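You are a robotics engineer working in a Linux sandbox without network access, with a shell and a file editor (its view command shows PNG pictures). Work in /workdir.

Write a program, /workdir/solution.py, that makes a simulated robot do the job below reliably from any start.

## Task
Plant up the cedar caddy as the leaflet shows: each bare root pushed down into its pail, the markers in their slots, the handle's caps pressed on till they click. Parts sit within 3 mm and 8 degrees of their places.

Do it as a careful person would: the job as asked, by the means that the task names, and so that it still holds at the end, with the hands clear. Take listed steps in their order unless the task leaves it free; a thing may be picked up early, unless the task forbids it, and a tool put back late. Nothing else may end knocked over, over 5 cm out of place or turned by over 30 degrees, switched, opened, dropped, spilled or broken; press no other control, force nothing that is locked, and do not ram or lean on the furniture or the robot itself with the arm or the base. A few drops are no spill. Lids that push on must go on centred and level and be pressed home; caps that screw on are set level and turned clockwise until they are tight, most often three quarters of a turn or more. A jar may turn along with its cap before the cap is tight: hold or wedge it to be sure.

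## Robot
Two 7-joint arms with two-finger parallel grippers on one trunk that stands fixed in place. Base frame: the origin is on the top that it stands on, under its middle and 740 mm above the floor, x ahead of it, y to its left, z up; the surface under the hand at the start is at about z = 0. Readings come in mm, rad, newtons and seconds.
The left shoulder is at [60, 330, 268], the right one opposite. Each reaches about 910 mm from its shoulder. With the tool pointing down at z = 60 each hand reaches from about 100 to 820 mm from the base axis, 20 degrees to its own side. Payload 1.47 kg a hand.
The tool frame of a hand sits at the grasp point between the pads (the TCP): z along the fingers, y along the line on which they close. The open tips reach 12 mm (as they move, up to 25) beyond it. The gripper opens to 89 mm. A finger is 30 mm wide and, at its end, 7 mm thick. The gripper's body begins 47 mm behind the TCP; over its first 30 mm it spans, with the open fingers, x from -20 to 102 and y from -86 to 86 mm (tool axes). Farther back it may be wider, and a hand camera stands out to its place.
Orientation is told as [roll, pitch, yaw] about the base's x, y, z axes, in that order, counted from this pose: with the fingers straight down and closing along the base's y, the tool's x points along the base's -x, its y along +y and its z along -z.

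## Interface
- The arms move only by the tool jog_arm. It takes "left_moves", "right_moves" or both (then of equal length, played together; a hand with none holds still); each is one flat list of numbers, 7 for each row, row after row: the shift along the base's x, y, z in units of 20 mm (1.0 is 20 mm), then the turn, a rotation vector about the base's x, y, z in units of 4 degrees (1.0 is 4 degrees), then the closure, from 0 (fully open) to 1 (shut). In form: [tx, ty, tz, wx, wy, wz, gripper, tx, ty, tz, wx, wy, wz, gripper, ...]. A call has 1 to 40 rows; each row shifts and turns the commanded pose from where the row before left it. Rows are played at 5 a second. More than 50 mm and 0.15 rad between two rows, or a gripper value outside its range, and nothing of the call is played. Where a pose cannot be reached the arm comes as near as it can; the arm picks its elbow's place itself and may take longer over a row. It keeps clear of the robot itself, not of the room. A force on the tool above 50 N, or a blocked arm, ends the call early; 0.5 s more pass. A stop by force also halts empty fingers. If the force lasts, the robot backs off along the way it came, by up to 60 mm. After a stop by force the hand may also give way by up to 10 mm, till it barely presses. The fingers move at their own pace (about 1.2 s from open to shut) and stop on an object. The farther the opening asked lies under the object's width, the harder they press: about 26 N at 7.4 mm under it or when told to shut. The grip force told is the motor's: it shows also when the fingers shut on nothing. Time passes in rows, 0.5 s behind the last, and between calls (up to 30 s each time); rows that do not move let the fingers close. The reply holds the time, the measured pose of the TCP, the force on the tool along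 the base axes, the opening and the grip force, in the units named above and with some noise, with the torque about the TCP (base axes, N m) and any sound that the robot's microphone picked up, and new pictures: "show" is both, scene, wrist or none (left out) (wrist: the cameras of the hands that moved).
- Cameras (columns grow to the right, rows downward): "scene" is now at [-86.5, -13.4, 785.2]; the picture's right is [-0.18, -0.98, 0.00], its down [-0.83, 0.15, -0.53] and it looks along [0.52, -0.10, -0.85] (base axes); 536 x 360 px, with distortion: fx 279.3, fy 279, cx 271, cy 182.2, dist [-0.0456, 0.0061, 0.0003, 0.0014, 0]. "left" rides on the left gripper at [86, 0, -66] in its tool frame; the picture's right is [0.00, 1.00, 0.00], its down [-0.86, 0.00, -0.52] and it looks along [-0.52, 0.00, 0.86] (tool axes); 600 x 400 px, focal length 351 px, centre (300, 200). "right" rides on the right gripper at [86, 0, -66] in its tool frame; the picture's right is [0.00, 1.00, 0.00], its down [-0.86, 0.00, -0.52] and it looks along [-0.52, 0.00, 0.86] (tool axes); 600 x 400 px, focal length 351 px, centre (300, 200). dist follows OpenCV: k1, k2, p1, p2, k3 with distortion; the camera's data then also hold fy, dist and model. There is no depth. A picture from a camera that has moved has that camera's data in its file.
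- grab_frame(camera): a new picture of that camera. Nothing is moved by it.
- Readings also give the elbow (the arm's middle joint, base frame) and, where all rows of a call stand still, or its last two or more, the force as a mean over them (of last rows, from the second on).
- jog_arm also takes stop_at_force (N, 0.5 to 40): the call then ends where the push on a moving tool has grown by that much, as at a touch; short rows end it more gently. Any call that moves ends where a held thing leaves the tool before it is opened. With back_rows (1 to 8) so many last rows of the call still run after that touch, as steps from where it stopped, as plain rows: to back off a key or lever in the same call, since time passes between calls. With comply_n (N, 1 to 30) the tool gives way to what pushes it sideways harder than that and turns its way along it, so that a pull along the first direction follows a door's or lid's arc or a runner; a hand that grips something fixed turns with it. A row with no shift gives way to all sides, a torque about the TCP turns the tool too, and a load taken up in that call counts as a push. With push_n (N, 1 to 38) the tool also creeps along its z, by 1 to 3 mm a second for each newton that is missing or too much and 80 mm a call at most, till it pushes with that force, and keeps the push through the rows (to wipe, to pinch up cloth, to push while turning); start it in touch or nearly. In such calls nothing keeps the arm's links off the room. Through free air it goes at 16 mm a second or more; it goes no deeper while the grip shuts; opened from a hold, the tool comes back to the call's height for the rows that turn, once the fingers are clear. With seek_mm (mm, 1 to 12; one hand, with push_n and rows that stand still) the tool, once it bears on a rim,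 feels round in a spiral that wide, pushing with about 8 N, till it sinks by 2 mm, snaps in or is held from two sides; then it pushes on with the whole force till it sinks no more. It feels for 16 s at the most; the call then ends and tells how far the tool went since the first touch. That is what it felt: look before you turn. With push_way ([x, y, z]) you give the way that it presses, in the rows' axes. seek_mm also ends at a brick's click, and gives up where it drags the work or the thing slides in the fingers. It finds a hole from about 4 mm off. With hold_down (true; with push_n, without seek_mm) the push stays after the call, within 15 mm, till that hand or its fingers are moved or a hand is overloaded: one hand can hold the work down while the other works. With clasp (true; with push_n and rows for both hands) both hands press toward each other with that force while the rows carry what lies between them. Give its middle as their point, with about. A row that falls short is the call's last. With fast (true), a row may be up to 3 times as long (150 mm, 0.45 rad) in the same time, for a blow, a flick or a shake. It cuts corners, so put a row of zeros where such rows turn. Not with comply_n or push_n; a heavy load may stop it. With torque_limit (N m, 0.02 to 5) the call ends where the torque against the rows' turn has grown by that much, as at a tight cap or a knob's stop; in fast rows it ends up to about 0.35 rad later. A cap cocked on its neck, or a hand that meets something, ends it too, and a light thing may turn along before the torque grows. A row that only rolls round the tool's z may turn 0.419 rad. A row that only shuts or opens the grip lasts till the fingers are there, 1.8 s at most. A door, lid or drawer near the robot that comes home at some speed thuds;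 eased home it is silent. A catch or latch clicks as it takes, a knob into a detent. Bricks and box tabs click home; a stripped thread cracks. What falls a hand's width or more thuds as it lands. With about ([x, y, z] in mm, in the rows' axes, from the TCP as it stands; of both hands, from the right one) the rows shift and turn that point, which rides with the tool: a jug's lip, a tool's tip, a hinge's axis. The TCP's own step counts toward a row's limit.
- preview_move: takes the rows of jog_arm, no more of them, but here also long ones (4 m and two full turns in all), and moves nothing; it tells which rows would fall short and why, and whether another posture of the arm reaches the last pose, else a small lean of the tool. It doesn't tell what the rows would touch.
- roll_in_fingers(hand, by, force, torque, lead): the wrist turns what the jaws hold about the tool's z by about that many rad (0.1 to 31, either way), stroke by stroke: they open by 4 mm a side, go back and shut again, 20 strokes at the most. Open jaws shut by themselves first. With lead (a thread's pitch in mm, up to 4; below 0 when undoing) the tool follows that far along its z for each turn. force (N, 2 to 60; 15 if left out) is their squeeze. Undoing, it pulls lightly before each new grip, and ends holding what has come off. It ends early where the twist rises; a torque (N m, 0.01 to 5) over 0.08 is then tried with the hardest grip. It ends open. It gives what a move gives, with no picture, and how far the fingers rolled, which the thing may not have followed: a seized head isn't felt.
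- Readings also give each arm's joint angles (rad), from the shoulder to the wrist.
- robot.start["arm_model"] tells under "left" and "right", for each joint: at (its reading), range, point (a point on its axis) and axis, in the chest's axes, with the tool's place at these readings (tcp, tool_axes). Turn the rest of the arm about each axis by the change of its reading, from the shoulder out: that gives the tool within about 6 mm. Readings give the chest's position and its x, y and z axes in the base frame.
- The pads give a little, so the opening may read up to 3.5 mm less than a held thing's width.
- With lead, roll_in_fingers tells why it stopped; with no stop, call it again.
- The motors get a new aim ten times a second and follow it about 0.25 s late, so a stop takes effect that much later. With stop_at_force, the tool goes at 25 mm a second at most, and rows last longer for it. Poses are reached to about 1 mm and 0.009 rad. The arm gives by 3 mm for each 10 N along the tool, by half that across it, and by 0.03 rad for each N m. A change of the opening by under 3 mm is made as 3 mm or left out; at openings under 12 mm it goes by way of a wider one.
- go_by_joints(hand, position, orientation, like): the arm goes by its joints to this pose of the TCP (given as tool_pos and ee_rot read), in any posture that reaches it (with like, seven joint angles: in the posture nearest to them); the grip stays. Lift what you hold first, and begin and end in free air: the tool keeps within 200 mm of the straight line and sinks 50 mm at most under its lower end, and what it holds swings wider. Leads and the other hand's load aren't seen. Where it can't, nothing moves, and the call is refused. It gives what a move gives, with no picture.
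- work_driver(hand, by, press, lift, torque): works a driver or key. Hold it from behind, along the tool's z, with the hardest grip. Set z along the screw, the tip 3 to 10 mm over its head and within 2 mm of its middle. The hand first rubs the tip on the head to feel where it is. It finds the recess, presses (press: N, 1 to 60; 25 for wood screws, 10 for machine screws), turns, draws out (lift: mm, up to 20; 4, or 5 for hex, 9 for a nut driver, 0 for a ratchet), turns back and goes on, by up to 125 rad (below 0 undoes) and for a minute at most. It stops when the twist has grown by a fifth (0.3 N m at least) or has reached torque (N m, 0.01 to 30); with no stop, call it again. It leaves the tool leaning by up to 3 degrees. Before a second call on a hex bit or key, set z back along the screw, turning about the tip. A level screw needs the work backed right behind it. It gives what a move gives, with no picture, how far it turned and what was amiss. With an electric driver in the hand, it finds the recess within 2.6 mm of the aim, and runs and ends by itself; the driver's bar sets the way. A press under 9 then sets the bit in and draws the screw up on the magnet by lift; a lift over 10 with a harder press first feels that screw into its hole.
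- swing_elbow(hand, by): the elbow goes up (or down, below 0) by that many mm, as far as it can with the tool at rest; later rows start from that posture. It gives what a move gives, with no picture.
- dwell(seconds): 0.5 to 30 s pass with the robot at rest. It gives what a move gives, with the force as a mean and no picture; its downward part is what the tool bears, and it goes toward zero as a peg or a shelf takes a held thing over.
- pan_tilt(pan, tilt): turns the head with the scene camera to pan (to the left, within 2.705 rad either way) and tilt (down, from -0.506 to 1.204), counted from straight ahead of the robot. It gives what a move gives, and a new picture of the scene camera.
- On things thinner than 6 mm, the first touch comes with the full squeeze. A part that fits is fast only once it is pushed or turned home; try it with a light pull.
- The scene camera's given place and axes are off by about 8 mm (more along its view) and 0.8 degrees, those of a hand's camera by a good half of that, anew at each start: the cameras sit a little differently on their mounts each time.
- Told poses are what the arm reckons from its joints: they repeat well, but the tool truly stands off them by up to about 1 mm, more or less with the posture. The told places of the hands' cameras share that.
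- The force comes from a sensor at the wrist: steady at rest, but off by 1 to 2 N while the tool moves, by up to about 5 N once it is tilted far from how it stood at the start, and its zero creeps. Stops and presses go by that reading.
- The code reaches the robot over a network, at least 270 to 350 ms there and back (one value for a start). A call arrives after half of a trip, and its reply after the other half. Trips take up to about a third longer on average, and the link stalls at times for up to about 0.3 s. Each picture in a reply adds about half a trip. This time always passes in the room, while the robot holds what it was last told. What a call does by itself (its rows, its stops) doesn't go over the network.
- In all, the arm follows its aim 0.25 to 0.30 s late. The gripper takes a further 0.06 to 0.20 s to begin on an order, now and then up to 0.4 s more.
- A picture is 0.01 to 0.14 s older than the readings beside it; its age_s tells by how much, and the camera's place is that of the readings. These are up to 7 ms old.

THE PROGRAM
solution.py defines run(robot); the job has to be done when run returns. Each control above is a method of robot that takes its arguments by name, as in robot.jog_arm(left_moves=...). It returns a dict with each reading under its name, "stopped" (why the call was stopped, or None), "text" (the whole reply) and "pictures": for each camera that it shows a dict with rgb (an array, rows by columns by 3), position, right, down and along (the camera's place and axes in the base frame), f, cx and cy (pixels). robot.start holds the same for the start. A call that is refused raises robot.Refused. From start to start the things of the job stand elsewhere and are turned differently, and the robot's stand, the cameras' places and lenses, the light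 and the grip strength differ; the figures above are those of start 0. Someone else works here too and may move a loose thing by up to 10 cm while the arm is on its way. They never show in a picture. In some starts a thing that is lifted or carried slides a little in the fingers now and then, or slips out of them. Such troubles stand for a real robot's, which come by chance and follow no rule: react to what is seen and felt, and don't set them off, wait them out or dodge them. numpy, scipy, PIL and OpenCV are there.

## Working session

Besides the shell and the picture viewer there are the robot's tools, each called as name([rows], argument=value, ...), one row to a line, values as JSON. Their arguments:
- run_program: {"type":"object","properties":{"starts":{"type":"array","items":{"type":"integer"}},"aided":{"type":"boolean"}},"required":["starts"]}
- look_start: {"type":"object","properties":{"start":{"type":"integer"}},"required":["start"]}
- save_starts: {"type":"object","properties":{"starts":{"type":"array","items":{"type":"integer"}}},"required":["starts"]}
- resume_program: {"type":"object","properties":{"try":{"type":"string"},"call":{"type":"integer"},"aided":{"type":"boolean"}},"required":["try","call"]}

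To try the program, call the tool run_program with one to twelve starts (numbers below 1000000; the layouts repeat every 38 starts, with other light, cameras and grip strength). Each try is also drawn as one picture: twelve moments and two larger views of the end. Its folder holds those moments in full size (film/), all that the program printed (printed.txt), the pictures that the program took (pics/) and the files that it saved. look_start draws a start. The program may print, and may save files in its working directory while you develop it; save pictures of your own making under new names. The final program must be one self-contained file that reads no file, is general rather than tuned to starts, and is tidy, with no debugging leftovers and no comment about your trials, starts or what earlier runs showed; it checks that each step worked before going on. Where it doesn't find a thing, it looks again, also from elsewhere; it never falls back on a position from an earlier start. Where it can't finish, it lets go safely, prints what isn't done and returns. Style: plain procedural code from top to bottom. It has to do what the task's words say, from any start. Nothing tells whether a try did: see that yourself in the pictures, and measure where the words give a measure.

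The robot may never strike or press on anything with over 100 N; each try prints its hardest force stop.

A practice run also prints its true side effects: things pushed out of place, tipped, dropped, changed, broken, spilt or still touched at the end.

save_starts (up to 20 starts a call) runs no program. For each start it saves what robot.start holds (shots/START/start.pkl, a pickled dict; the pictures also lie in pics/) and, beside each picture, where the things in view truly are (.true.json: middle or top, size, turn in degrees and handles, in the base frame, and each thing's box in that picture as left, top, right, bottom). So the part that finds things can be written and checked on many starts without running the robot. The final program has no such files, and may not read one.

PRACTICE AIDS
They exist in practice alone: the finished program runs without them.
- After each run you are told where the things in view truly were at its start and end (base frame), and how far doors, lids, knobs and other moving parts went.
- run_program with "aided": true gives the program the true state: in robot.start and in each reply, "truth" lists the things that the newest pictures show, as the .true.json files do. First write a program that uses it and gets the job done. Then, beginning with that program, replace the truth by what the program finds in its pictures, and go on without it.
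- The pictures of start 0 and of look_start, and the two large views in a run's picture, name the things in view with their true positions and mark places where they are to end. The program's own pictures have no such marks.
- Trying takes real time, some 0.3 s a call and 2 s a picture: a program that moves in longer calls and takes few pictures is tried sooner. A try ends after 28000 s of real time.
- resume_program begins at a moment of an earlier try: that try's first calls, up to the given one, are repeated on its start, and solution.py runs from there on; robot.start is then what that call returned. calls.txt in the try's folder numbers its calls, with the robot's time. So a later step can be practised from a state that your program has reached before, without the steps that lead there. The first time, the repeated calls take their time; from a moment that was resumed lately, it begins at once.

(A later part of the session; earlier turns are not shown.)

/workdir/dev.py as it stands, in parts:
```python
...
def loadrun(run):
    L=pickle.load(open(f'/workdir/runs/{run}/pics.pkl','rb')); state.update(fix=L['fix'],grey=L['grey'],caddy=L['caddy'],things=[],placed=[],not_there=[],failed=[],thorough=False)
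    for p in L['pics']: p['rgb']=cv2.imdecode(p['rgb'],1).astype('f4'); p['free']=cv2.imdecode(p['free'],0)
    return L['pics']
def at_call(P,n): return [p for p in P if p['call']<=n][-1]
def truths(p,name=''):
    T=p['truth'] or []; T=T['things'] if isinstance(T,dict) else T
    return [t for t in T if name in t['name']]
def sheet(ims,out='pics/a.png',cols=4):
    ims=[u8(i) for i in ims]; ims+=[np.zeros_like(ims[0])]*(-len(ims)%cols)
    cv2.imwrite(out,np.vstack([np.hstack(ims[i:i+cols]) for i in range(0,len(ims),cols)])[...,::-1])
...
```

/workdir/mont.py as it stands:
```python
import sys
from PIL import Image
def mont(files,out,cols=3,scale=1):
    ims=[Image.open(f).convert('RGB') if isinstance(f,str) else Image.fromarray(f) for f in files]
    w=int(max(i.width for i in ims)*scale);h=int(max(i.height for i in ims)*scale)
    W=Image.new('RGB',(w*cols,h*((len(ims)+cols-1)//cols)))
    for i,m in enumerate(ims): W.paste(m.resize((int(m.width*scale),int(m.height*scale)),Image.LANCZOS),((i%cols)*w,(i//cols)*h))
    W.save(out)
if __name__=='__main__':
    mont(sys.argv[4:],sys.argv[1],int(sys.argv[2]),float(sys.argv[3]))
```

```bash
cd /workdir; cat src/k_bar.py src/l_caps.py src/m_run.py src/x_dev.py; sed -n '/#344/,$p' runs/051_start33/debug.txt | cut -c1-220 | head -40
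```

```text
# ---------------------------------------------------------------- step 4: the handle bar

BAR_Z = 140.0


def bar_axes(outward, up):
    return upright_axes(up, np.cross(up, outward))


def fit_bar(pics, ends):
    """Fits the bar's outline, beginning at a hole that is seen well from two sides."""
    holes, fits = [find_mark(pics, end, (4.5,), 18) for end in ends], []
    sure = all(hole is not None for hole in holes) and abs(np.linalg.norm(holes[0] - holes[1]) - 300) < 5
    for hole, far in [holes] if sure else zip(holes, ends[::-1]):
        if hole is not None:
            outward = unit(hole - far)
            for up in (rotation(np.radians(roll) * outward) @ unit(np.cross(np.cross(outward, UP), outward)) for roll in (0, 16, -16, 32, -32)):
                fits.append(fit_pose(pics, BAR, hole - 7 * up, bar_axes(outward, up), 0.5, np.array([6, 0.15, 0.15] if sure else [6, 2, 1.5]), 10, 120))
    at, axes, clear = max(fits, key=lambda fit: fit[2], default=(None, None, 0))
    if clear > 0.6:
        ends = at + [(0, 0, 7), (-300, 0, 7)] @ axes.T
        return {"ends": ends, "at": ends.mean(0), "axis": axes[:, 2], "clear": clear}
    return None


def measure_bar(hand, bar):
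    """Measures the bar closely; follows it if it has been moved. False if it is not there."""
    state["thorough"] = bar.get("thorough", False)
    for _ in range(3):
        pics = [close_view(hand, end, further, aside) for end in bar["ends"] for further, aside in ((0, 0.3), (70, -0.3))]
        fit = fit_bar(pics, bar["ends"])
        if fit:
            bar.update(fit)
            add_neighbours(pics, bar, 200)
            return True
        seen = sight_bar(pics)
        if not seen:
            break
        bar.update(seen)
    return False


def peg_places(side):
    """The tops of both pegs, first the one at that side."""
    return on_caddy(PEG_TOPS[::side])


def swings_free(hand, pick, place, reaches):
    """Whether the bar's ends, so far along the tool's x, stay off the robot while the hand turns from one pose to the other."""
    a, b = polar(hand, pick["p"], pick["R"]), polar(hand, place["p"], place["R"])
    way = [unpolar(hand, q) for q in np.linspace(a, b, 25)]
    gaps = [np.linalg.norm([(p + far * R[:, 0])[:2] - column for p, R in way], axis=1) for column in (MAST, *SHOULDER.values()) for far in reaches]
    return abs(a[3] - b[3]) < 2.8 and all(gap.min() > min(gap[0] - 1, 85) for gap in gaps)


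def lay_bar(hand, grip, bar):
    """Lays the held bar down along the caddy's near side, to be taken anew; the grip's point is the middle of its top."""
    p, R = pose(hand)
    options, reaches = [], grip["point"][0] + np.array([-150, 150])
    for x, y in product((-115, -100, -130, -85, -145), (0, 40, -40, 80, -80)):
        middle = on_caddy((x, y, 34))
        columns = obstacles(middle, bar, 300)
        if clearance(on_caddy(box((x - 13, x + 13), (y - 165, y + 165), (20, 34), 8)), columns) > 1.5:
            options += [dict(place, middle=middle, cost=place["cost"] + abs(x + 115) / 5 + abs(y) / 20 + 50 * (not swings_free(hand, {"p": p, "R": R}, place, reaches)))
                        for place in tool_poses(hand, grip, middle, UP, columns, (0, 180), UP, caddy_axes()[:, 0])]
    place = first_reachable(hand, options, 12, 25)
    if not place or not travel(hand, place["p"] + 30 * UP, place["R"]):
        raise GiveUp("there is no room to put the bar down")
    lower(hand, place["p"] - 12 * UP, place["R"], 2.5)
    let_go(hand, 44)
    DEBUG(hand, "bar laid", place["middle"], place["cost"])
    bar.update(at=place["middle"], ends=place["middle"] + np.outer((150, -150), caddy_axes()[:, 1]), axis=UP)


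def plan_bar(hand, bar):
    """A grip near one end, with the hand's camera over the hole there."""
    options = []
    for end, far in (bar["ends"], bar["ends"][::-1]):
        axes = bar_axes(unit(end - far), bar["axis"])
        for side in (side for side in (1, -1) if side * axes[:, 0] @ caddy_axes()[:, 1] > -0.5):
            pegs = peg_places(side)
            for along, depth, wide in [(along, depth, wide) for along in (60, 75, 100, 130) for depth in (3.5, 1) for wide in (40, 32)]:
                grip = dict(leaning_grip(0, depth, 22, wide, across=along, cost=(along - 60) / 8 + (3.5 - depth) + (40 - wide) / 4), side=side)
                picks = tool_poses(hand, grip, end - 7 * bar["axis"], bar["axis"], obstacles(end - along * axes[:, 0], bar), (0,), None, -axes[:, 1])
                places = tool_poses(hand, grip, pegs[0] - 19 * UP, UP, obstacles(pegs[0], bar), (0,), UP, np.cross(pegs[0] - pegs[1], UP))
                if picks and places and swings_free(hand, picks[0], places[0], [along - 300]):
                    options += paired(picks, places)
    return options


def bar_in_hand(hand, at, axes):
    """The nearer hole's middle and the bar's axes, in the tool's axes."""
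    play(hand, [], still=2)
    pics = [in_tool(take_picture(hand), hand)]
    fits = [fit_pose(pics, BAR, at, tilted(axes, (0, pitch, 0)), np.array([2.5 * (at[0] < 80), 0.4, 1.5]), np.array([0, 2, 0.3])) for pitch in (0, 6, -6)]
    fit = max(fits, key=lambda fit: fit[2])
    DEBUG(hand, "bar in hand", fit[0], np.degrees(rotvec(axes.T @ fit[1])), [fit[2] for fit in fits])
    return fit[:2] if fit[2] > 0.4 else (at, axes)


def bar_pose(held, ends):
    """The tool's pose that has the middles of both holes at these places."""
    outward = unit(ends[0] - ends[1])
    R = bar_axes(outward, unit(np.cross(np.cross(outward, UP), outward))) @ held[1].T
    return ends[0] - R @ held[0], R


def sink_bar(hand, held, ends, lowest, most):
    """Lowers the ends step by step to these heights while each gives way to its peg; False if one stays blocked."""
    def loads():
        p, R = pose(hand)
        return force(hand), reading(hand, "ft_torque") - np.cross(R @ held[0] / 1000, force(hand))

    play(hand, [bar_pose(held, ends)], step=8, still=3)
    zero, waited = loads(), 0
    while waited < 5 and holding(hand, 15):
        total, moment = np.subtract(loads(), zero)
        far = np.cross(unit(ends[0] - ends[1]), moment) / 0.3
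        load = np.array([total - far, far])
        high, free = ends[:, 2] > lowest, load[:, 2] < most
        if not high.any() and free.all():
            return True
        ends[:, :2] += np.clip(load[:, :2] * [[0.3], [1.0]], -0.6, 0.6)
        ends[:, 2] -= high * free * (1.0 if free.all() or lowest[0] > BAR_Z + 10 else 0.0)
        waited = 0 if (high & free).any() and (free.all() or lowest[0] > BAR_Z + 10) else waited + 1
        play(hand, [bar_pose(held, ends)], still=3)
    DEBUG(hand, " blocked", ends[:, 2], load)
    return False


def thread_bar(hand, grip, held):
    """Puts the nearer hole on its peg, then the farther one, and lets the bar down; False if it would not go."""
    pegs = peg_places(grip["side"])
    p, R = bar_pose(held, pegs + 7 * UP)
    pics = side_views(hand, p + (held[0][0] - 45) * R[:, 0], R, grip, pegs[0], 7)
    if not pics:
        return False
    top, _, clear = fit_shape(pics[:2], PEG, pegs[0], UP, 2, 0.01)
    DEBUG(hand, "peg", top - pegs[0], clear)
    above = pegs + (top - pegs[0]) * (clear > 0.4) * (1, 1, 0) + [[0, 0, 11], [0, 0, 20]]
    along, across = unit(pegs[0] - pegs[1]), caddy_axes()[:, 0]
    for x, y in ((0, 0), (2.3, 0), (-2.3, 0), (0, 2.3), (0, -2.3), (2.3, 2.3), (-2.3, -2.3), (2.3, -2.3), (-2.3, 2.3)):
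        ends = above + x * across + y * along
        settle(hand, *bar_pose(held, ends), held[0], 0.5)
        ends += state["aim"][hand][0] - bar_pose(held, ends)[0]
        if sink_bar(hand, held, ends, pegs[:, 2] + (1, 12), (2.5, 0.6)):
            break
        shift(hand, 8 * UP, step=4)
    else:
        return False
    DEBUG(hand, "near end in", x, y, ends - pegs)
    start = ends.copy()
    for x in (0, 2.5, -2.5, 5, -5, 7.5, -7.5):
        ends = start + np.outer((0, x), across)
        if sink_bar(hand, held, ends, pegs[:, 2] + (1, -1), (2.5, 0.6)):
            break
        play(hand, [bar_pose(held, np.c_[ends[:, :2], start[:, 2]])], still=1)
    else:
        return False
    DEBUG(hand, "far end in", x, ends - pegs)
    sink_bar(hand, held, ends, np.full(2, BAR_Z - 3), (5.0, 0.9))
    DEBUG(hand, "bar down", ends - pegs, pose(hand)[0] + pose(hand)[1] @ held[0] - pegs[0])
    return (pose(hand)[0] + pose(hand)[1] @ held[0])[2] < BAR_Z + 6


def bar_heights(hand):
    """How far each end of the bar lies above its seat; None where it is not on its peg."""
    heights = []
    for side in (1, -1):
        peg, far = peg_places(side)
        pics = [view_from(hand, peg + (further, aside - 20 * side, 170), 180, 22) for further, aside in ((-30, 50), (70, -50))]
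        fits = [fit_pose(pics, BAR_ON_PEG, peg * (1, 1, 0) + z * UP, bar_axes(unit(peg - far), UP), 1.5, 0.5) for z in BAR_Z + np.array([0, 5, 10])]
        at, _, clear = max(fits, key=lambda fit: fit[2])
        DEBUG(hand, "bar end", at - peg, clear, tell("handle bar"))
        heights.append(at[2] - BAR_Z if clear > 0.45 and np.linalg.norm(at[:2] - peg[:2]) < 6 else None)
    return heights


def is_on_pegs(hand):
    """Whether the bar lies on both posts; an end that has stuck on its peg is pressed down."""
    for _ in range(3):
        heights = bar_heights(hand)
        if None in heights or max(heights) < 2.5:
            return None not in heights
        peg, far = peg_places(1 if heights[0] > heights[1] else -1)
        press_on(hand, peg + 32 * unit(far - peg) - 12 * UP, None, max(heights), 12, 1.0)
    return max(heights) < 6


def fit_handle():
    for _ in range(16):
        bar = next_thing("bar")
        hand, pick = choose_grip(bar, plan_bar)
        if not pick or not reach_for(hand, pick, bar, 4):
            continue
        set_gap(hand, 0, still=6)
        play(hand, [(pose(hand)[0] + up * UP, pick["R"]) for up in (5, 20, 80)], step=12)
        grip, down = pick["grip"], False
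        held = grip["point"], np.diag([1.0, -1.0, -1.0])
        for _ in range(3):
            if down or not travel(hand, *bar_pose(held, peg_places(grip["side"]) + 60 * UP)) or not holding(hand, 15):
                break
            held = bar_in_hand(hand, *held)
            down = thread_bar(hand, grip, held) and angle(bar_in_hand(hand, *held)[1][:, 0], held[1][:, 0]) < 2.5
            if not down:
                state["aim"][hand] = pose(hand)
                shift(hand, 45 * UP, step=5)
        if down:
            let_go(hand, 40)
        if not down and holding(hand, 15):
            lay_bar(hand, dict(grip, point=held[0] + held[1] @ (-150, 0, 7), axis=held[1][:, 2]), bar)
        elif is_on_pegs(hand):
            forget(bar)
            state["placed"].append(dict(bar, at=on_caddy((PAIL_X, 0, BAR_Z)), ends=peg_places(1) - 12 * UP, axis=UP))
            return
    raise GiveUp("the handle bar does not go on its pegs")


# ---------------------------------------------------------------- step 5: the caps

def plan_cap(hand, cap):
    """A standing cap is taken from above where the arm can; else, and where it lies, with the corner of the pads."""
    tilt, columns, options = angle(cap["axis"], UP), obstacles(cap["at"], cap), []
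    turns = range(0, 360, 15) if abs(cap["axis"][2]) > 0.8 else (0, 10, -10, 20, -20)
    if tilt < 40:
        for lean, across in ((0, 0), (12, 0), (-12, 0), (0, 9), (0, -9)):
            for wide in (40, 31):
                grip = leaning_grip(lean, 7.5 - 0.25 * abs(lean), 22, wide, across=across, cost=abs(lean) / 6 + abs(across) / 2 + (40 - wide) / 4)
                options += tool_poses(hand, grip, cap["at"], cap["axis"], columns, turns)
    for lean in (25, 38, 50) if tilt < 40 else (tilt - 45, tilt - 35, tilt - 53):
        for side, depth, across, wide in [(side, *hold, wide) for side in (1, -1) for hold in ((6.4, 9.6), (5, 6)) for wide in (38, 30)]:
            toward = side if tilt < 40 else -side
            grip = leaning_grip(side * lean, depth, 22, wide, 2, toward * across, (12 if tilt < 40 else 25 * (side > 0)) + (38 - wide) / 4)
            options += tool_poses(hand, grip, cap["at"], cap["axis"], columns, turns)
    return options


def set_cap(hand, grip, side):
    """Feeds the held cap onto a peg till it holds there; False if it missed."""
    peg, far = peg_places(side)
    place = first_reachable(hand, tool_poses(hand, grip, peg + 2 * UP, UP, obstacles(peg), way=UP))
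    if not place:
        return False
    p, R = place["p"] - 2 * UP, place["R"]
    pics = side_views(hand, p + 10 * UP, R, grip, peg, 11)
    if not pics or not holding(hand, 15):
        return False
    at, _, clear = fit_pose(pics, BAR_ON_PEG, peg - 19 * UP, bar_axes(unit(peg - far), UP), 2, 0.3)
    DEBUG(hand, "peg", at + 19 * UP - peg, clear, place["room"])
    state["pegs"][side] = peg = peg + (at - peg) * (1, 1, 0) * (clear > 0.4)
    p = peg - R @ grip["point"]
    settle(hand, p + 16 * UP, R, grip["point"] - 11 * grip["axis"], 0.5)
    short = seek(hand, p[2], 7, 18, 8)
    DEBUG(hand, "cap on", short, pose(hand)[0] - p, state["heard"][-20:])
    if short < 7:
        let_go(hand, 36)
        return True
    play(hand, [(pose(hand)[0] + 40 * UP, R)], step=10)
    return False


def cap_height(hand, side):
    """How far the cap stands above its seat on a peg; None if there is none."""
    peg = state["pegs"][side]
    pics = [view_from(hand, peg + (further, aside, 170), 180, 22) for further, aside in ((-20, 70), (70, -70))]
    at, _, clear = fit_shape(pics, CAP, peg + 2 * UP, UP, 2.5, 0.01)
    DEBUG(hand, "cap height", at - peg, clear, tell("wooden cap"))
    return at[2] - peg[2] if clear > 0.5 and np.linalg.norm(at[:2] - peg[:2]) < 6 else None


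def press_caps():
    state["pegs"], bare = {side: peg_places(side)[0] for side in (1, -1)}, [1, -1]
    for _ in range(30):
        if not bare:
            return
        cap = next_thing("cap")
        hand, pick = choose_grip(cap, plan_cap)
        if not pick or not reach_for(hand, pick, cap, 4):
            continue
        set_gap(hand, 0, still=6)
        play(hand, [(pose(hand)[0] + far * pick["back"], pick["R"]) for far in (5, 20, 70)], step=15)
        grip, heard, on = pick["grip"], len(state["heard"]), False
        side = max(bare) if hand == "left" else min(bare)
        for attempt in range(3):
            if attempt and holding(hand, 15):
                grip = measure_held(hand, grip, CAP) or grip
            if not holding(hand, 15) or angle(grip["axis"], -UP) > 20:
                break
            on = set_cap(hand, grip, side)
            if on:
                break
        if not on and holding(hand, 15):
            set_aside(hand, grip, cap)
        elif on or cap_height(hand, side) is not None:
            for _ in range(3):
                if "snap" not in state["heard"][heard:]:
                    press_on(hand, state["pegs"][side] + 11 * UP, None, 9, 42, 1.0)
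            height = cap_height(hand, side)
            if height is not None and height > 3 and "snap" not in state["heard"][heard:]:
                raise GiveUp("a cap does not click home")
            if height is not None:
                forget(cap)
                bare.remove(side)
                state["placed"].append(dict(cap, at=state["pegs"][side], axis=UP))
    raise GiveUp("the caps could not both be pressed on")


# ---------------------------------------------------------------- the whole job

def run(robot):
    begin(robot)
    steps = [("seating the pails", seat_pails), ("planting the rosettes", plant_rosettes), ("setting the markers", set_markers),
             ("fitting the handle bar", fit_handle), ("pressing on the caps", press_caps)]
    try:
        look_round()
        while steps:
            steps[0][1]()
            steps.pop(0)
        print("The caddy is planted up.")
    except (GiveUp, robot.Refused) as trouble:
        print(f"Stopped: {trouble}. Not done: {', '.join(name for name, _ in steps)}.")
    for hand in sorted(HANDS, key=lambda hand: abs(pose(hand)[0][1])):
        try:
            put_back(hand)
            park(hand)
        except robot.Refused:
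            print(f"The {hand} hand could not be taken aside.")

import pickle,time as _time,base64,zlib
np.set_printoptions(precision=1,suppress=True,linewidth=190)
VERBOSE=open('debug.txt','w')
def V(*a): return np.array(a,float)
def fmt(a):
    if isinstance(a,(float,np.floating)): return f'{a:.2f}'
    if isinstance(a,np.ndarray): return np.array2string(a,precision=2 if np.abs(a).max()<=1.001 else 1).replace('  ',' ')
    if isinstance(a,(tuple,list)): return '('+' '.join(map(fmt,a))+')'
    return str(a)
def DEBUG(h,*a):
    r=state['reply']
    print(f"#{CALLS[0]} t{r['time']:.0f}",h[0],*map(fmt,a),'| F',fmt(force(h)),'gap',r[h+'_finger_gap'],r[h+'_finger_force'],r.get('heard',''),(r['stopped'] or '')[:50],file=VERBOSE,flush=True)
CALLS=[0]; PICS=[]; CAP_CALLS=1700
class Counted:
    def __init__(s,r): s.r=r; s.start=r.start; s.Refused=r.Refused
    def __getattr__(s,n):
        def f(**k):
            if CALLS[0]>CAP_CALLS: raise GiveUp('too many calls')
            CALLS[0]+=1; r=getattr(s.r,n)(**k)
            if n=='jog_arm' and r['stopped'] and 'stop_at_force' not in k and 'push_n' not in k: print(f'#{CALLS[0]} STOP',r['stopped'][:90],file=VERBOSE,flush=True)
            if n=='jog_arm' and 'out of reach' in r['text']: print(f'#{CALLS[0]} SHORT',[v for k,v in r.items() if 'out of reach' in k][0][:110],r['left_joint angles' if 'left_moves' in k else 'right_joint angles'],file=VERBOSE,flush=True)
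            if n=='preview_move' and 'fall short' in str(r): print(f'#{CALLS[0]} PREVIEW',str(r)[str(r).find('fall short')+10:][:120],file=VERBOSE,flush=True)
            if n=='go_by_joints': print(f'#{CALLS[0]} BY JOINTS',file=VERBOSE,flush=True)
            if 'thud' in str(r.get('heard','')): print(f'#{CALLS[0]} THUD',file=VERBOSE,flush=True)
            if n=='grab_frame' and 'truth' in r: state['truth']=r['truth']
            return r
        return f
_take=take_picture
def take_picture(hand):
    pic=_take(hand); PICS.append(dict(pic,rgb=cv2.imencode('.png',pic['rgb'].astype('u1'))[1],free=cv2.imencode('.png',pic['free'])[1],call=CALLS[0],poses={h:pose(h) for h in HANDS},q=reading(hand,'joint angles'),truth=state.get('truth'))); return pic
def tell(name):
    T=state.get('truth') or []; T=T['things'] if isinstance(T,dict) else T
    return [(t['name'],t['centre'],t['tilt']) for t in T if name in t['name']]
def strip(t): return t
def checkpoint(name):
    s={k:state[k] for k in('caddy','fix','grey','not_there','failed')}; s.update({k:[strip(t) for t in state[k]] for k in('things','placed')})
    pickle.dump(s,open(f'cp_{name}.pkl','wb')); print(f'#{CALLS[0]} checkpoint',name,file=VERBOSE,flush=True)
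def dev_run(robot,stages,restore=None,first=0):
    t0=_time.time(); begin(Counted(robot)); CALLS[0]=first; done=[]
    if restore: state.update(pickle.loads(zlib.decompress(base64.b64decode(restore))),views=[])
    try:
        for st in stages:
            st(); checkpoint(st.__name__); done.append(st.__name__)
    except Exception as e:
        if not isinstance(e,GiveUp):
            import traceback; traceback.print_exc(); traceback.print_exc(file=VERBOSE)
        print('GIVEUP',e); print('GIVEUP',e,file=VERBOSE)
    except GiveUp as e: print('GIVEUP',e); print('GIVEUP',e,file=VERBOSE)
    finally:
        VERBOSE.flush()
        pickle.dump(dict(pics=PICS,fix=state['fix'],grey=state['grey'],caddy=state.get('caddy')),open('pics.pkl','wb'))
    print('done',done[-1:],CALLS[0],'calls',len(PICS),'pics',round(_time.time()-t0),'s')
#344 PREVIEW : row 14, 15 (row 14: the arm would meet the robot's body; short by 18.0 mm and 0.0 rad; no clear posture reaches the la
#344 t596 r cap cap [ 145.2 -365.7  11.6] [ 0. -0. 1.] 0.90 132 None | F [ 1.1 0. -0.2] gap 35.5 0.1  
#345 PREVIEW : row 11 (row 11: the arm would meet the robot's body; short by 16.0 mm and 0.0 rad; no clear posture reaches the last p
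#346 PREVIEW : row 23 (row 23: the arm would meet the robot's body; short by 10.0 mm and 0.0 rad; no clear posture reaches the last p
#347 t596 r pinch ([ 152.6 -370.  35.6] [-0.3  0.17 -0.94] [-0.5 -0.87 0. ] [ 0.2 -0. 25.5] 22.00 10.73 21.95) | F [ 1.1 0. -0.2] gap 35.5 0.1  
#350 t624 r there 0.94 [-0.26 0.64 -0.22] | F [ 1.3 -0.2 -0.3] gap 35.5 0.1  
#353 SHORT row 1 (row 1: the arm would meet the robot's body; short by 6.0 mm and 0.0 rad) [0.195, -1.052, -1.087, 3.161, -0.857, 1.311, 0.651]
#354 PREVIEW : row 1, 2, 3, 4, 5, 6, 7, 8, 9, 10, 11, 12, 13, 14, 15, 16, 17, 18, 19 (row 1: the arm would meet the robot's body; sho
#355 PREVIEW : row 1, 2, 3, 4, 5, 6, 7, 8, 9, 10, 11, 12, 13, 14, 15, 16, 17 (row 1: the arm would meet the robot's body; short by 15
#356 PREVIEW : row 1, 2, 3, 4, 5, 6, 7 (row 1: the arm would meet the robot's body; short by 150.0 mm and 0.0 rad; another posture of
#357 PREVIEW : row 1, 2, 3, 4, 5, 6, 7, 8, 9, 10, 11, 12, 13, 14, 15, 16, 17, 18, 19, 20, 21 (row 1: the arm would meet the robot's b
#358 PREVIEW : row 1, 2, 3, 4, 5, 6, 7 (row 1: the arm would meet the robot's body; short by 150.0 mm and 0.0 rad; another posture of
#359 PREVIEW : row 1, 2, 3, 4, 5, 6 (row 1: the arm would meet the robot's body; short by 150.0 mm and 0.0 rad; another posture of th
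#360 PREVIEW : row 1, 2, 3, 4, 5, 6, 7, 8, 9, 10, 11, 12, 13, 14, 15, 16, 17, 18, 19, 20, 21 (row 1: the arm would meet the robot's b
#361 PREVIEW : row 1, 2, 3, 4 (row 1: the arm would meet the robot's body; short by 150.0 mm and 0.0 rad; another posture of the arm 
#362 PREVIEW : row 1, 2, 3, 4, 5, 6, 7, 8, 9, 10, 11, 12, 13, 14 (row 1: the arm would meet the robot's body; short by 150.0 mm and 0
#363 PREVIEW : row 1, 2, 3, 4, 5 (row 1: the arm would meet the robot's body; short by 150.0 mm and 0.0 rad; another posture of the a
#364 PREVIEW : row 1, 2, 3, 4 (row 1: the arm would meet the robot's body; short by 150.0 mm and 0.0 rad; another posture of the arm 
#365 PREVIEW : row 1, 2, 3, 4, 5, 6, 7, 8 (row 1: the arm would meet the robot's body; short by 150.0 mm and 0.0 rad; another posture
#366 PREVIEW : row 1, 2, 3, 4, 5, 6 (row 1: the arm would meet the robot's body; short by 150.0 mm and 0.0 rad; another posture of th
#367 PREVIEW : row 1, 2, 3, 4, 5 (row 1: the arm would meet the robot's body; short by 150.0 mm and 0.0 rad; another posture of the a
#368 PREVIEW : row 1, 2, 3, 4, 5, 6, 7, 8, 9, 10, 11, 12, 13, 14, 15, 16, 17, 18, 19 (row 1: the arm would meet the robot's body; sho
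#369 PREVIEW : row 1, 2, 3, 4, 5, 6, 7, 8, 9, 10, 11, 12, 13, 14, 15, 16 (row 1: the arm would meet the robot's body; short by 150.0 
#370 PREVIEW : row 1, 2, 3, 4, 5, 6, 7, 8 (row 1: the arm would meet the robot's body; short by 150.0 mm and 0.0 rad; another posture
#371 PREVIEW : row 1, 2, 3, 4, 5, 16 (row 1: the arm would meet the robot's body; short by 150.0 mm and 0.0 rad; another posture of t
#372 PREVIEW : row 1, 2, 3, 4, 5, 18 (row 1: the arm would meet the robot's body; short by 150.0 mm and 0.0 rad; another posture of t
#373 PREVIEW : row 1, 2, 3, 4, 5, 6, 7, 8 (row 1: the arm would meet the robot's body; short by 150.0 mm and 0.0 rad; another posture
#374 PREVIEW : row 1, 2, 3, 4, 5, 6 (row 1: the arm would meet the robot's body; short by 150.0 mm and 0.0 rad; another posture of th
#375 PREVIEW : row 1, 2, 3, 4 (row 1: the arm would meet the robot's body; short by 150.0 mm and 0.0 rad; another posture of the arm 
#376 PREVIEW : row 1, 2, 3, 4, 5, 6, 7, 8, 9, 10, 11, 12, 13, 14, 15, 16, 17, 18 (row 1: the arm would meet the robot's body; short b
#377 PREVIEW : row 1, 2, 3, 4, 5 (row 1: the arm would meet the robot's body; short by 150.0 mm and 0.0 rad; another posture of the a
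GIVEUP there is no room to put a cap down
```

```bash
cd /workdir; sed -n '/checkpoint pinch_test/,$p' runs/051_start34/debug.txt | cut -c1-190 | grep -v "^ \[" | head -70; cat dev.py | head -70
```

```text
#78 checkpoint pinch_test
#87 t206 r bar bar [ 157.2 -193.3  13.8] [0.05 0.01 1. ] 0.88 31 (6.25 9.59 0 22 40) | F [ 0.3 -0.1 -0.2] gap 88.9 0.1  
#90 t215 r there 1.02 [ 0.84 -0.38 0.46] | F [ 0.2 -0.2 -0.1] gap 39.6 0.0  
#96 t228 r bar in hand [58.7 0.6 21.5] [0. 7.5 0.8] (0.90 0.91 0.90) | F [ 0.  0.1 -0.7] gap 22.3 27.9  
#104 t238 r  side views 45 -40 40 | F [ 0.2 0. -0.8] gap 22.3 28.4  
#104 t238 r peg [ 0.3 1.3 -0.7] 0.66 | F [ 0.2 0. -0.8] gap 22.3 28.4  
#116 t259 r  blocked [167.5 177.5] [[-0.7 -0.4 2.7]
#128 t279 r  blocked [166. 176.] [[1. 1.9 3. ]
#147 t312 r near end in -2.30 0 [[-2.  1.8 0.1]
#161 t336 r far end in 0 [[-3.3 1.8 0.1]
#178 t364 r  blocked [148.1 146.1] [[ 0.7 -0.4 5.2]
#178 t364 r bar down [[ -4.  0.1 -10.9]
#182 t370 r bar in hand [59.  1.9 25.8] [-0.  8.3 -0.4] (0.71 0.84 0.76) | F [ 0.2 0. -0.7] gap 22.0 27.6  
#190 t380 r  side views 45 -40 40 | F [ 0.7 0.1 -0.6] gap 22.0 27.8  
#190 t380 r peg [-0.9 1.7 0.6] 0.65 | F [ 0.7 0.1 -0.6] gap 22.0 27.8  
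#212 t418 r near end in 0 0 [[-1.3 1.1 1. ]
#226 t441 r far end in 0 [[-2.  1.1 1. ]
#240 t464 r  blocked [152. 150.] [[-0.2 -0.8 5. ]
#240 t464 r bar down [[-3.5 -0.8 -7. ]
#244 t469 r bar in hand [58.1 2.3 27.4] [-0.  4.4 -0.5] (0.78 0.78 0.72) | F [ 0.2 0.2 -0.7] gap 22.0 27.9  
#252 t480 r  side views 45 -40 40 | F [ 0.4 0.4 -0.7] gap 22.0 28.0  
#252 t480 r peg [-1.2 1.2 1. ] 0.62 | F [ 0.4 0.4 -0.7] gap 22.0 28.0  
#266 t505 r  blocked [168.7 177.7] [[0.6 0.5 2.6]
#288 t544 r near end in 2.30 0 [[ 2.4 5.7 0.8]
#302 t567 r  blocked [159.8 163.8] [[-0.  0.1 -1.9]
#338 t626 r  blocked [159.8 157.8] [[-0.08 -0.19 0.71]
#356 t655 r  blocked [159.8 164.8] [[-0.1 0.9 -0. ]
#366 t671 r  blocked [159.8 167.8] [[-0.23 -0.32 0.19]
#378 t690 r  blocked [159.8 165.8] [[ 0.07 -0.52 -0.12]
#388 t707 r  blocked [159.8 167.8] [[ 0.2 1.9 0. ]
#398 t723 r  blocked [159.8 167.8] [[ 0.06 0.37 -0.15]
GIVEUP there is no room to put the bar down
import glob,pickle,time,os,sys
from mont import mont
SRC=''.join(open(f).read() for f in sorted(glob.glob('/workdir/src/[a-w]_*.py')))
exec(compile(SRC,'lib','exec'))
np.set_printoptions(precision=2,suppress=True,linewidth=170)
def V(*a): return np.array(a,float)
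RUNS=sorted(os.path.basename(os.path.dirname(f)) for f in glob.glob('/workdir/runs/01[89]_*/log.pkl'))
def load(run,cal=True):
    L=pickle.load(open(f'/workdir/runs/{run}/log.pkl','rb')); P=[]
    for p in L['pics']:
        q=prepare(p['hand'],p,p['gap']); q['tag']=p['tag']; q['tool']=p['tool']; q['other']=V(230,600 if p['hand']=='right' else -600,390); P.append(q)
    state['fix']={h:np.zeros(7) for h in HANDS}; state['grey']={}; state['things']=[]
    if cal: state.update(pickle.load(open(f'/workdir/runs/{run}/cal.pkl','rb')))
    if cal:
        for h in HANDS: learn_grey(h,[p for p in P if p['hand']==h and p['tag']=='calib'])
    return P,L['things']
def u8(a): return np.clip(a,0,255).astype('u1')
def loadrun(run):
    L=pickle.load(open(f'/workdir/runs/{run}/pics.pkl','rb')); state.update(fix=L['fix'],grey=L['grey'],caddy=L['caddy'],things=[],placed=[],not_there=[],failed=[],thorough=False)
    for p in L['pics']: p['rgb']=cv2.imdecode(p['rgb'],1).astype('f4'); p['free']=cv2.imdecode(p['free'],0)
    return L['pics']
def at_call(P,n): return [p for p in P if p['call']<=n][-1]
def truths(p,name=''):
    T=p['truth'] or []; T=T['things'] if isinstance(T,dict) else T
    return [t for t in T if name in t['name']]
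def sheet(ims,out='pics/a.png',cols=4):
    ims=[u8(i) for i in ims]; ims+=[np.zeros_like(ims[0])]*(-len(ims)%cols)
    cv2.imwrite(out,np.vstack([np.hstack(ims[i:i+cols]) for i in range(0,len(ims),cols)])[...,::-1])
def crop(p,c,half=55,size=220):
    px=project(p,V(*c)); at,ax,f=camera(p); d=(V(*c)-at)@ax[:,2]; s=size/(2*half*f/d)
    M=np.array([[s,0,size/2-s*px[0]],[0,s,size/2-s*px[1]]]); return cv2.warpAffine(u8(p['rgb']),M,(size,size),flags=cv2.INTER_CUBIC),M
def draw(p,shape,at,axis,half,size=200,c=None):
    im,M=crop(p,at if c is None else c,half,size); A=swing(UP,axis); pts,_=outline(p,shape,at,A); px=project(p,at+pts@A.T)@M[:,:2].T+M[:,2]
    for x,y in px: cv2.circle(im,(int(round(x)),int(round(y))),0,(255,0,255),-1)
    return im
def tooled(p,h=None):
    q,R=p['poses'][h or p['hand']]; return dict(p,at=(p['at']-q)@R,axes=R.T@p['axes'])
def DEBUG(*a): pass
```

```bash
cd /workdir; cat > t_x.py <<'E'
from dev import *
P=loadrun('051_start34')
ims=[]
for n in (90,96,182,244):
    p=at_call(P,n); print(n,p['call'],p['poses']['right'][0],[ (t['name'],t['centre'],t.get('tilt'),t.get('turn')) for t in truths(p,'bar')])
    ims.append(p['rgb'])
sheet(ims,cols=2)
print(truths(at_call(P,96),'bar'))
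print(truths(at_call(P,90),'bar'))
E
python t_x.py; sed -n '/#398/,$p' runs/051_start34/debug.txt | cut -c1-190 | head; tail -5 runs/051_start34/calls.txt
```

```text
90 90 [ 148.2 -103.6   73.5] [('handle bar', [157.0, -193.0, 7.0], 0, None), ('bare-root pale rosette', [431.0, -532.0, 31.0], 0, None), ('bare-root blue rosette', [492.0, -403.0, 31.0], 0, None), ('bare-root red rosette', [418.0, -452.0, 39.0], 0, None)]
96 96 [374.8 -52.3 239.9] [('handle bar', [375.0, -142.0, 218.0], 2, None), ('bare-root pale rosette', [431.0, -532.0, 31.0], 0, None), ('bare-root blue rosette', [492.0, -403.0, 31.0], 0, None), ('bare-root red rosette', [418.0, -452.0, 39.0], 0, None), ('bare-root pink rosette', [331.0, -366.0, 38.0], 0, None)]
182 182 [373.8 -53.1 232.7] [('handle bar', [372.0, -140.0, 220.0], 4, None), ('bare-root pale rosette', [431.0, -532.0, 31.0], 0, None), ('bare-root blue rosette', [491.0, -403.0, 31.0], 0, None), ('bare-root red rosette', [418.0, -451.0, 39.0], 0, None)]
244 244 [372.3 -56.3 228.3] [('handle bar', [371.0, -140.0, 217.0], 5, None), ('bare-root pale rosette', [431.0, -532.0, 31.0], 0, None), ('bare-root blue rosette', [491.0, -403.0, 31.0], 0, None), ('bare-root red rosette', [418.0, -451.0, 39.0], 0, None)]
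[{'name': 'handle bar', 'centre': [375.0, -142.0, 218.0], 'size': [324.0, 22.0, 14.0], 'yaw': -90.0, 'tilt': 2, 'foot_top_z': [210.0, 227.0]}, {'name': 'bare-root pale rosette', 'centre': [431.0, -532.0, 31.0], 'size': [38.0, 43.0, 45.0], 'yaw': 36.0, 'tilt': 0, 'foot_top_z': [8.0, 53.0]}, {'name': 'bare-root blue rosette', 'centre': [492.0, -403.0, 31.0], 'size': [41.0, 39.0, 45.0], 'yaw': 104.0, 'tilt': 0, 'foot_top_z': [8.0, 53.0]}, {'name': 'bare-root red rosette', 'centre': [418.0, -452.0, 39.0], 'size': [43.0, 35.0, 46.0], 'yaw': -90.0, 'tilt': 0, 'foot_top_z': [16.0, 61.0]}, {'name': 'bare-root pink rosette', 'centre': [331.0, -366.0, 38.0], 'size': [40.0, 42.0, 45.0], 'yaw': -90.0, 'tilt': 0, 'foot_top_z': [16.0, 61.0]}]
[{'name': 'handle bar', 'centre': [157.0, -193.0, 7.0], 'size': [324.0, 22.0, 14.0], 'yaw': -82.0, 'tilt': 0, 'foot_top_z': [0.0, 14.0]}, {'name': 'bare-root pale rosette', 'centre': [431.0, -532.0, 31.0], 'size': [38.0, 43.0, 45.0], 'yaw': 36.0, 'tilt': 0, 'foot_top_z': [8.0, 53.0]}, {'name': 'bare-root blue rosette', 'centre': [492.0, -403.0, 31.0], 'size': [41.0, 39.0, 45.0], 'yaw': 104.0, 'tilt': 0, 'foot_top_z': [8.0, 53.0]}, {'name': 'bare-root red rosette', 'centre': [418.0, -452.0, 39.0], 'size': [43.0, 35.0, 46.0], 'yaw': -90.0, 'tilt': 0, 'foot_top_z': [16.0, 61.0]}]
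#398 t723 r  blocked [159.8 167.8] [[ 0.06 0.37 -0.15]
 [-0.16 0.03 0.95]] | F [ 1.6 -2.3 -0.1] gap 22.0 28.1  
GIVEUP there is no room to put the bar down
396 719.5 s jog_arm
397 721.1 s jog_arm
398 722.7 s jog_arm
399 724.0 s jog_arm
400 726.6 s jog_arm
```

View /workdir/pics/a.png

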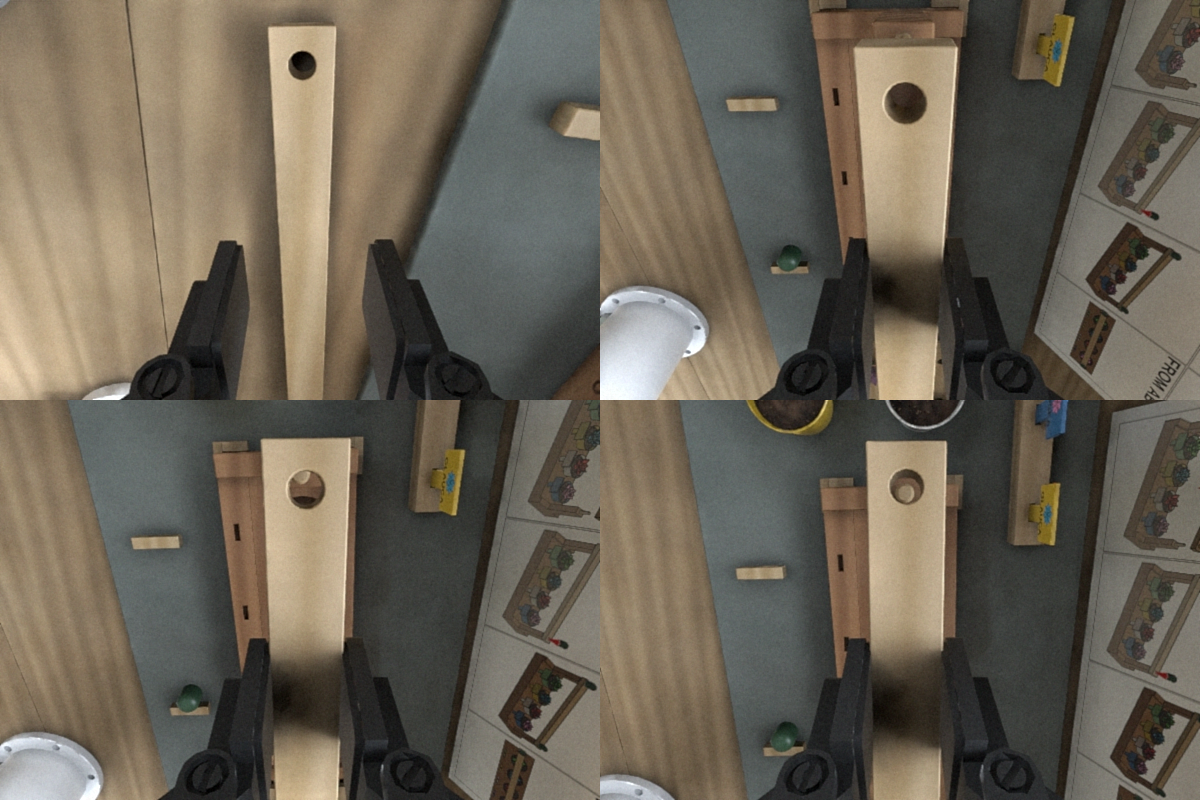

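```bash
cd /workdir; cat src/e_fit.py | sed -n 1,150p
```

```text
# ---------------------------------------------------------------- fitting the parts' shapes

# A turned shape has a profile of (height, radius), a flat one a clockwise polygon (x, y; upright: x, z) and a thickness.
# Circles are (x, height, radius, the side they are seen from).
PAIL = {"profile": [(-42.5, 0), (-42.5, 21.7), (7.5, 27.0), (7.5, 0)], "circles": [(0, 0, 4.6, 1)]}
CAP = {"profile": [(-11, 0), (-11, 11), (5, 11), (8, 9.6), (10, 6.5), (11, 0)], "circles": [(0, -11, 4.1, -1)]}
ROOT = {"profile": [(0, 0), (0, 2.6), (3, 3.2), (11, 3.1), (14, 2.4), (20, 2.4), (20.01, 6.2), (23, 5.7), (25, 4.6)], "circles": []}
PEG = {"profile": [(-27, 0), (-27, 4), (-1, 4), (0, 3.2), (0, 0)], "circles": [(0, 0, 3.2, 1)]}
MARKER = {"polygon": [(-20, 12), (20, 12), (20, -12), (6, -12), (6, -45), (3, -50), (-3, -50), (-6, -45), (-6, -12), (-20, -12)],
          "thick": 3, "upright": True, "circles": []}
FINGERTIP = {"polygon": [(-15.5, 0), (15.5, 0), (15.5, -14), (-15.5, -14)], "thick": 7, "upright": True, "circles": []}
BAR = {"polygon": [(-312, 11), (12, 11), (12, -11), (-312, -11)], "thick": 14, "circles": [(x, 7, 4.5, 1) for x in (-300, 0)]}
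BAR_ON_PEG = {"polygon": [(-70, 11), (12, 11), (12, -11), (-70, -11)], "thick": 14, "profile": [(7, 4), (18, 4), (19, 3.2), (19, 0)],
              "circles": [(0, 19, 3.2, 1)]}
CROWN = 37.2
PROFILES = {"pail": PAIL["profile"], "cap": CAP["profile"], "marker": [(-50, 3), (-12, 20), (12, 20)],
            "rosette": [(-CROWN, 2.6), (-17, 2.6), (-17, 6.2), (-12, 6), (0, 17), (3, 17), (8, 8), (9, 0)]}


def edges(pic):
    """How clearly an edge runs across each pixel, as xx, xy and yy parts: sharp, and spread out."""
    if "edges" not in pic:
        smooth, mean = cv2.GaussianBlur(pic["rgb"], (0, 0), 0.7), cv2.GaussianBlur(pic["rgb"], (0, 0), 1.5) + 12
        mix = np.float32([[0.33, 1.5, 0], [0.33, -1.5, -1.5], [0.33, 0, 1.5]])
        dy, dx = [(slope / mean) @ mix for slope in np.gradient(smooth, axis=(0, 1))]
        parts = np.stack([(dx * dx).sum(2), (dx * dy).sum(2), (dy * dy).sum(2)], 2)
        parts *= (pic["free"] / (cv2.GaussianBlur(parts[..., 0] + parts[..., 2], (0, 0), 2.0) + 0.04 ** 2))[..., None]
        pic["edges"] = parts, cv2.GaussianBlur(parts, (0, 0), 1.8)
    return pic["edges"]


def outline(pic, shape, at, axes):
    """Short pieces of the shape's outline that this picture shows: their middles in its own axes, and their runs in pixels."""
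    eye, around = (pic["at"] - at) @ axes, ring(1.0, count=40)
    lines = [(x, 0, z) + radius * around[np.arange(41) % 40] for x, z, radius, side in shape["circles"] if side * unit(eye - (x, 0, z))[2] > 0.15]
    corners, order = np.array(shape.get("polygon", []), float), [0, 2, 1] if "upright" in shape else [0, 1, 2]
    for a, b in zip(corners, np.roll(corners, -1, 0)):
        top = np.copysign(shape["thick"] / 2, eye[order[2]])
        for z in (top, -top) if (a[1] - b[1], b[0] - a[0]) @ (eye[order[:2]] - a) > 0 else (top,):
            lines.append(np.linspace((*a, z), (*b, z), 2 + int(np.linalg.norm(b - a) / 3))[:, order])
    ends = [np.stack([line[:-1], line[1:]], 1) for line in lines]
    if "profile" in shape:
        corners = np.array(shape["profile"], float)
        profile = np.concatenate([np.linspace(a, b, 1 + int(abs(b[0] - a[0]) / 2.5), False) for a, b in zip(corners, corners[1:])] + [corners[-1:]])
        nodes = profile[:, :1, None] * UP + profile[:, 1:, None] * around
        beside = np.roll(nodes, -1, 1)
        front = (np.cross(beside[1:] - nodes[:-1], nodes[1:] - beside[:-1]) * (eye - nodes[1:])).sum(2) > 0
        ends += [np.stack([nodes[:-1], nodes[1:]], 2)[front != np.roll(front, 1, 1)], np.stack([nodes, beside], 2)[1:-1][front[1:] != front[:-1]]]
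    ends = np.concatenate(ends)
    shown = visible(pic, at + ends.mean(1) @ axes.T) | (np.arange(len(ends)) == 0)
    return ends[shown].mean(1), np.diff(project(pic, at + ends[shown] @ axes.T), axis=1)[:, 0]


def match(pic, shape, at, axes, places, turned, spread=0):
    """For many poses near one pose: the outline's length that lies on edges, and its whole length in view."""
    points, runs = outline(pic, shape, at, axes)
    pixels = project(pic, places[:, None] + points @ turned.transpose(0, 2, 1))
    xx, xy, yy = sample(edges(pic)[spread], pixels, cv2.BORDER_CONSTANT).transpose(2, 0, 1)
    across = xx * runs[:, 1] ** 2 - 2 * xy * runs[:, 0] * runs[:, 1] + yy * runs[:, 0] ** 2
    return np.sqrt(np.maximum(across, 0)).sum(1) / 1.4, np.linalg.norm(runs, axis=1).sum() + 5


def climb(score, start, spread, rounds=12, count=200):
    """A random search that narrows round its best tries; score(mean, tries, round) rates them all at once."""
    random, mean, cover = np.random.default_rng(1), np.array(start, float), np.diag(np.square(spread))
    for turn in range(rounds):
        tries = np.vstack([mean, random.multivariate_normal(mean, cover, count)])
        values = score(mean, tries, turn)
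        best = tries[np.argsort(-values)[:count // 10]]
        cover = 0.3 * cover + 0.7 * (best - (mean + best.mean(0)) / 2).T @ (best - (mean + best.mean(0)) / 2) / len(best)
        mean = best.mean(0)
    return mean, values.max()


def tilted(axes, tilts):
    """These axes, turned about themselves by rotation vectors in degrees."""
    return axes @ rotation(np.radians(tilts))


def fit_pose(pics, shape, at, axes, spread_mm, spread_deg, rounds=12, count=200):
    """Place and axes at which a shape's outline best lies on the edges of all pictures, and how well."""
    def score(mean, tries, turn):
        found = [match(pic, shape, mean[:3], tilted(axes, mean[3:]), tries[:, :3], tilted(axes, tries[:, 3:]), turn < 3) for pic in pics]
        return sum(on_edges for on_edges, _ in found) / sum(length for _, length in found)

    best, value = climb(score, [*at, 0, 0, 0], [*(spread_mm * np.ones(3)), *(spread_deg * np.ones(3))], rounds, count)
    return best[:3], tilted(axes, best[3:]), value


def fit_shape(pics, shape, at, axis, spread_mm, spread_deg, rounds=12, count=200):
    """The same for a turned shape, which has only one axis that matters."""
    at, axes, value = fit_pose(pics, shape, at, swing(UP, axis), spread_mm, np.array([spread_deg, spread_deg, 0]), rounds, count)
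    return at, axes[:, 2], value


def direction(azimuth, tilt):
    azimuth, tilt = np.radians([azimuth, tilt])
    return np.array([np.cos(azimuth) * np.sin(tilt), np.sin(azimuth) * np.sin(tilt), np.cos(tilt)])


def nearest_blobs(pics, colour, at, least):
    """In each picture the patch of this colour that lies nearest to a place, and the middle that they agree on."""
    seen = []
    for pic in pics:
        near = [blob for blob in blobs(pic, colour, at[2]) if blob["area"] > least and np.linalg.norm(blob["at"] - at) < 32]
        if near:
            seen.append((pic, max(near, key=lambda blob: blob["area"])))
    if len(seen) < 2:
        return seen, None
    middle, miss = triangulate([pic for pic, _ in seen], [blob["pixel"] for _, blob in seen])
    return seen, middle if miss < 7 else None


def pail_tint(pics, hole, axis):
    """The colour of those parts of the inner and outer wall that face a camera and are not overexposed."""
    outward, values = ring(1.0, swing(UP, axis)), []
    for pic in pics:
        facing_camera = outward @ unit(pic["at"] - hole)
        points = np.concatenate([(hole + 4 * axis + 25.6 * outward)[facing_camera < -0.2], hole + 7.5 * axis + 26.2 * outward,
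                                 (hole - 6 * axis + 25.5 * outward)[facing_camera > 0.3]])
        pixels = project(pic, points)
        values += list(sample(tints(pic), pixels)[visible(pic, points)[:len(points)] & (sample(pic["rgb"], pixels)[:, :2].min(1) < 235)])
    return np.median(values, 0) if len(values) > 10 else np.zeros(2)


def fit_pail(pics, at):
    """The mouth of the hole in the soil, the pail's axis and its colour."""
    fits = [fit_shape(pics, PAIL, at * (1, 1, 0) + z * UP, UP, 3, 7) for z in ((58.5, 72, 85) if over_deck(at) else (43, 51))]
    if max(fit[2] for fit in fits) < 0.7:
        middle = at * (1, 1, 0) + (ground(at) + 24.5) * UP
        axes = [direction(azimuth, tilt) for azimuth in range(0, 360, 30) for tilt in ((84, 45, 125) if over_deck(at, 25) else (84,))]
        rough = sorted((fit_shape(pics, PAIL, middle + 17.5 * axis, axis, 4, 8, 7, 100) for axis in axes), key=lambda fit: -fit[2])
        fits += [fit_shape(pics, PAIL, hole, axis, 2, 5) for hole, axis, _ in rough[:3]] + [fit_shape(pics, PAIL, middle - 17 * UP, -UP, 4, 4)]
    hole, axis, clear = fit_shape(pics, PAIL, *max(fits, key=lambda fit: fit[2])[:2], 1, 5)
    seen = pail_tint(pics, hole, axis)
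    colour = min(PAIL_TINTS, key=lambda name: np.linalg.norm(seen - PAIL_TINTS[name]))
    return {"kind": "pail", "colour": colour, "at": hole, "axis": axis, "clear": clear} if clear > 0.55 else None


def fit_cap(pics, at):
    """The cap's middle and its axis, from the bore to the dome."""
    seen, middle = nearest_blobs(pics, "cap", at, 100)
    if middle is None:
        return None
    pics = [pic for pic, _ in seen]
    axes = [UP] + [direction(azimuth, tilt) for azimuth in range(0, 360, 30) for tilt in (35, 90, 125)] + [-UP]
    rough = sorted((fit_shape(pics, CAP, middle, axis, 1, 5, 4, 60) for axis in axes), key=lambda fit: -fit[2])
    fits = [fit_shape(pics, CAP, place, axis, 1, 6) for place, axis, _ in rough[:4]] + [fit_shape(pics, CAP, middle, UP, 1.5, 0.01)]
```

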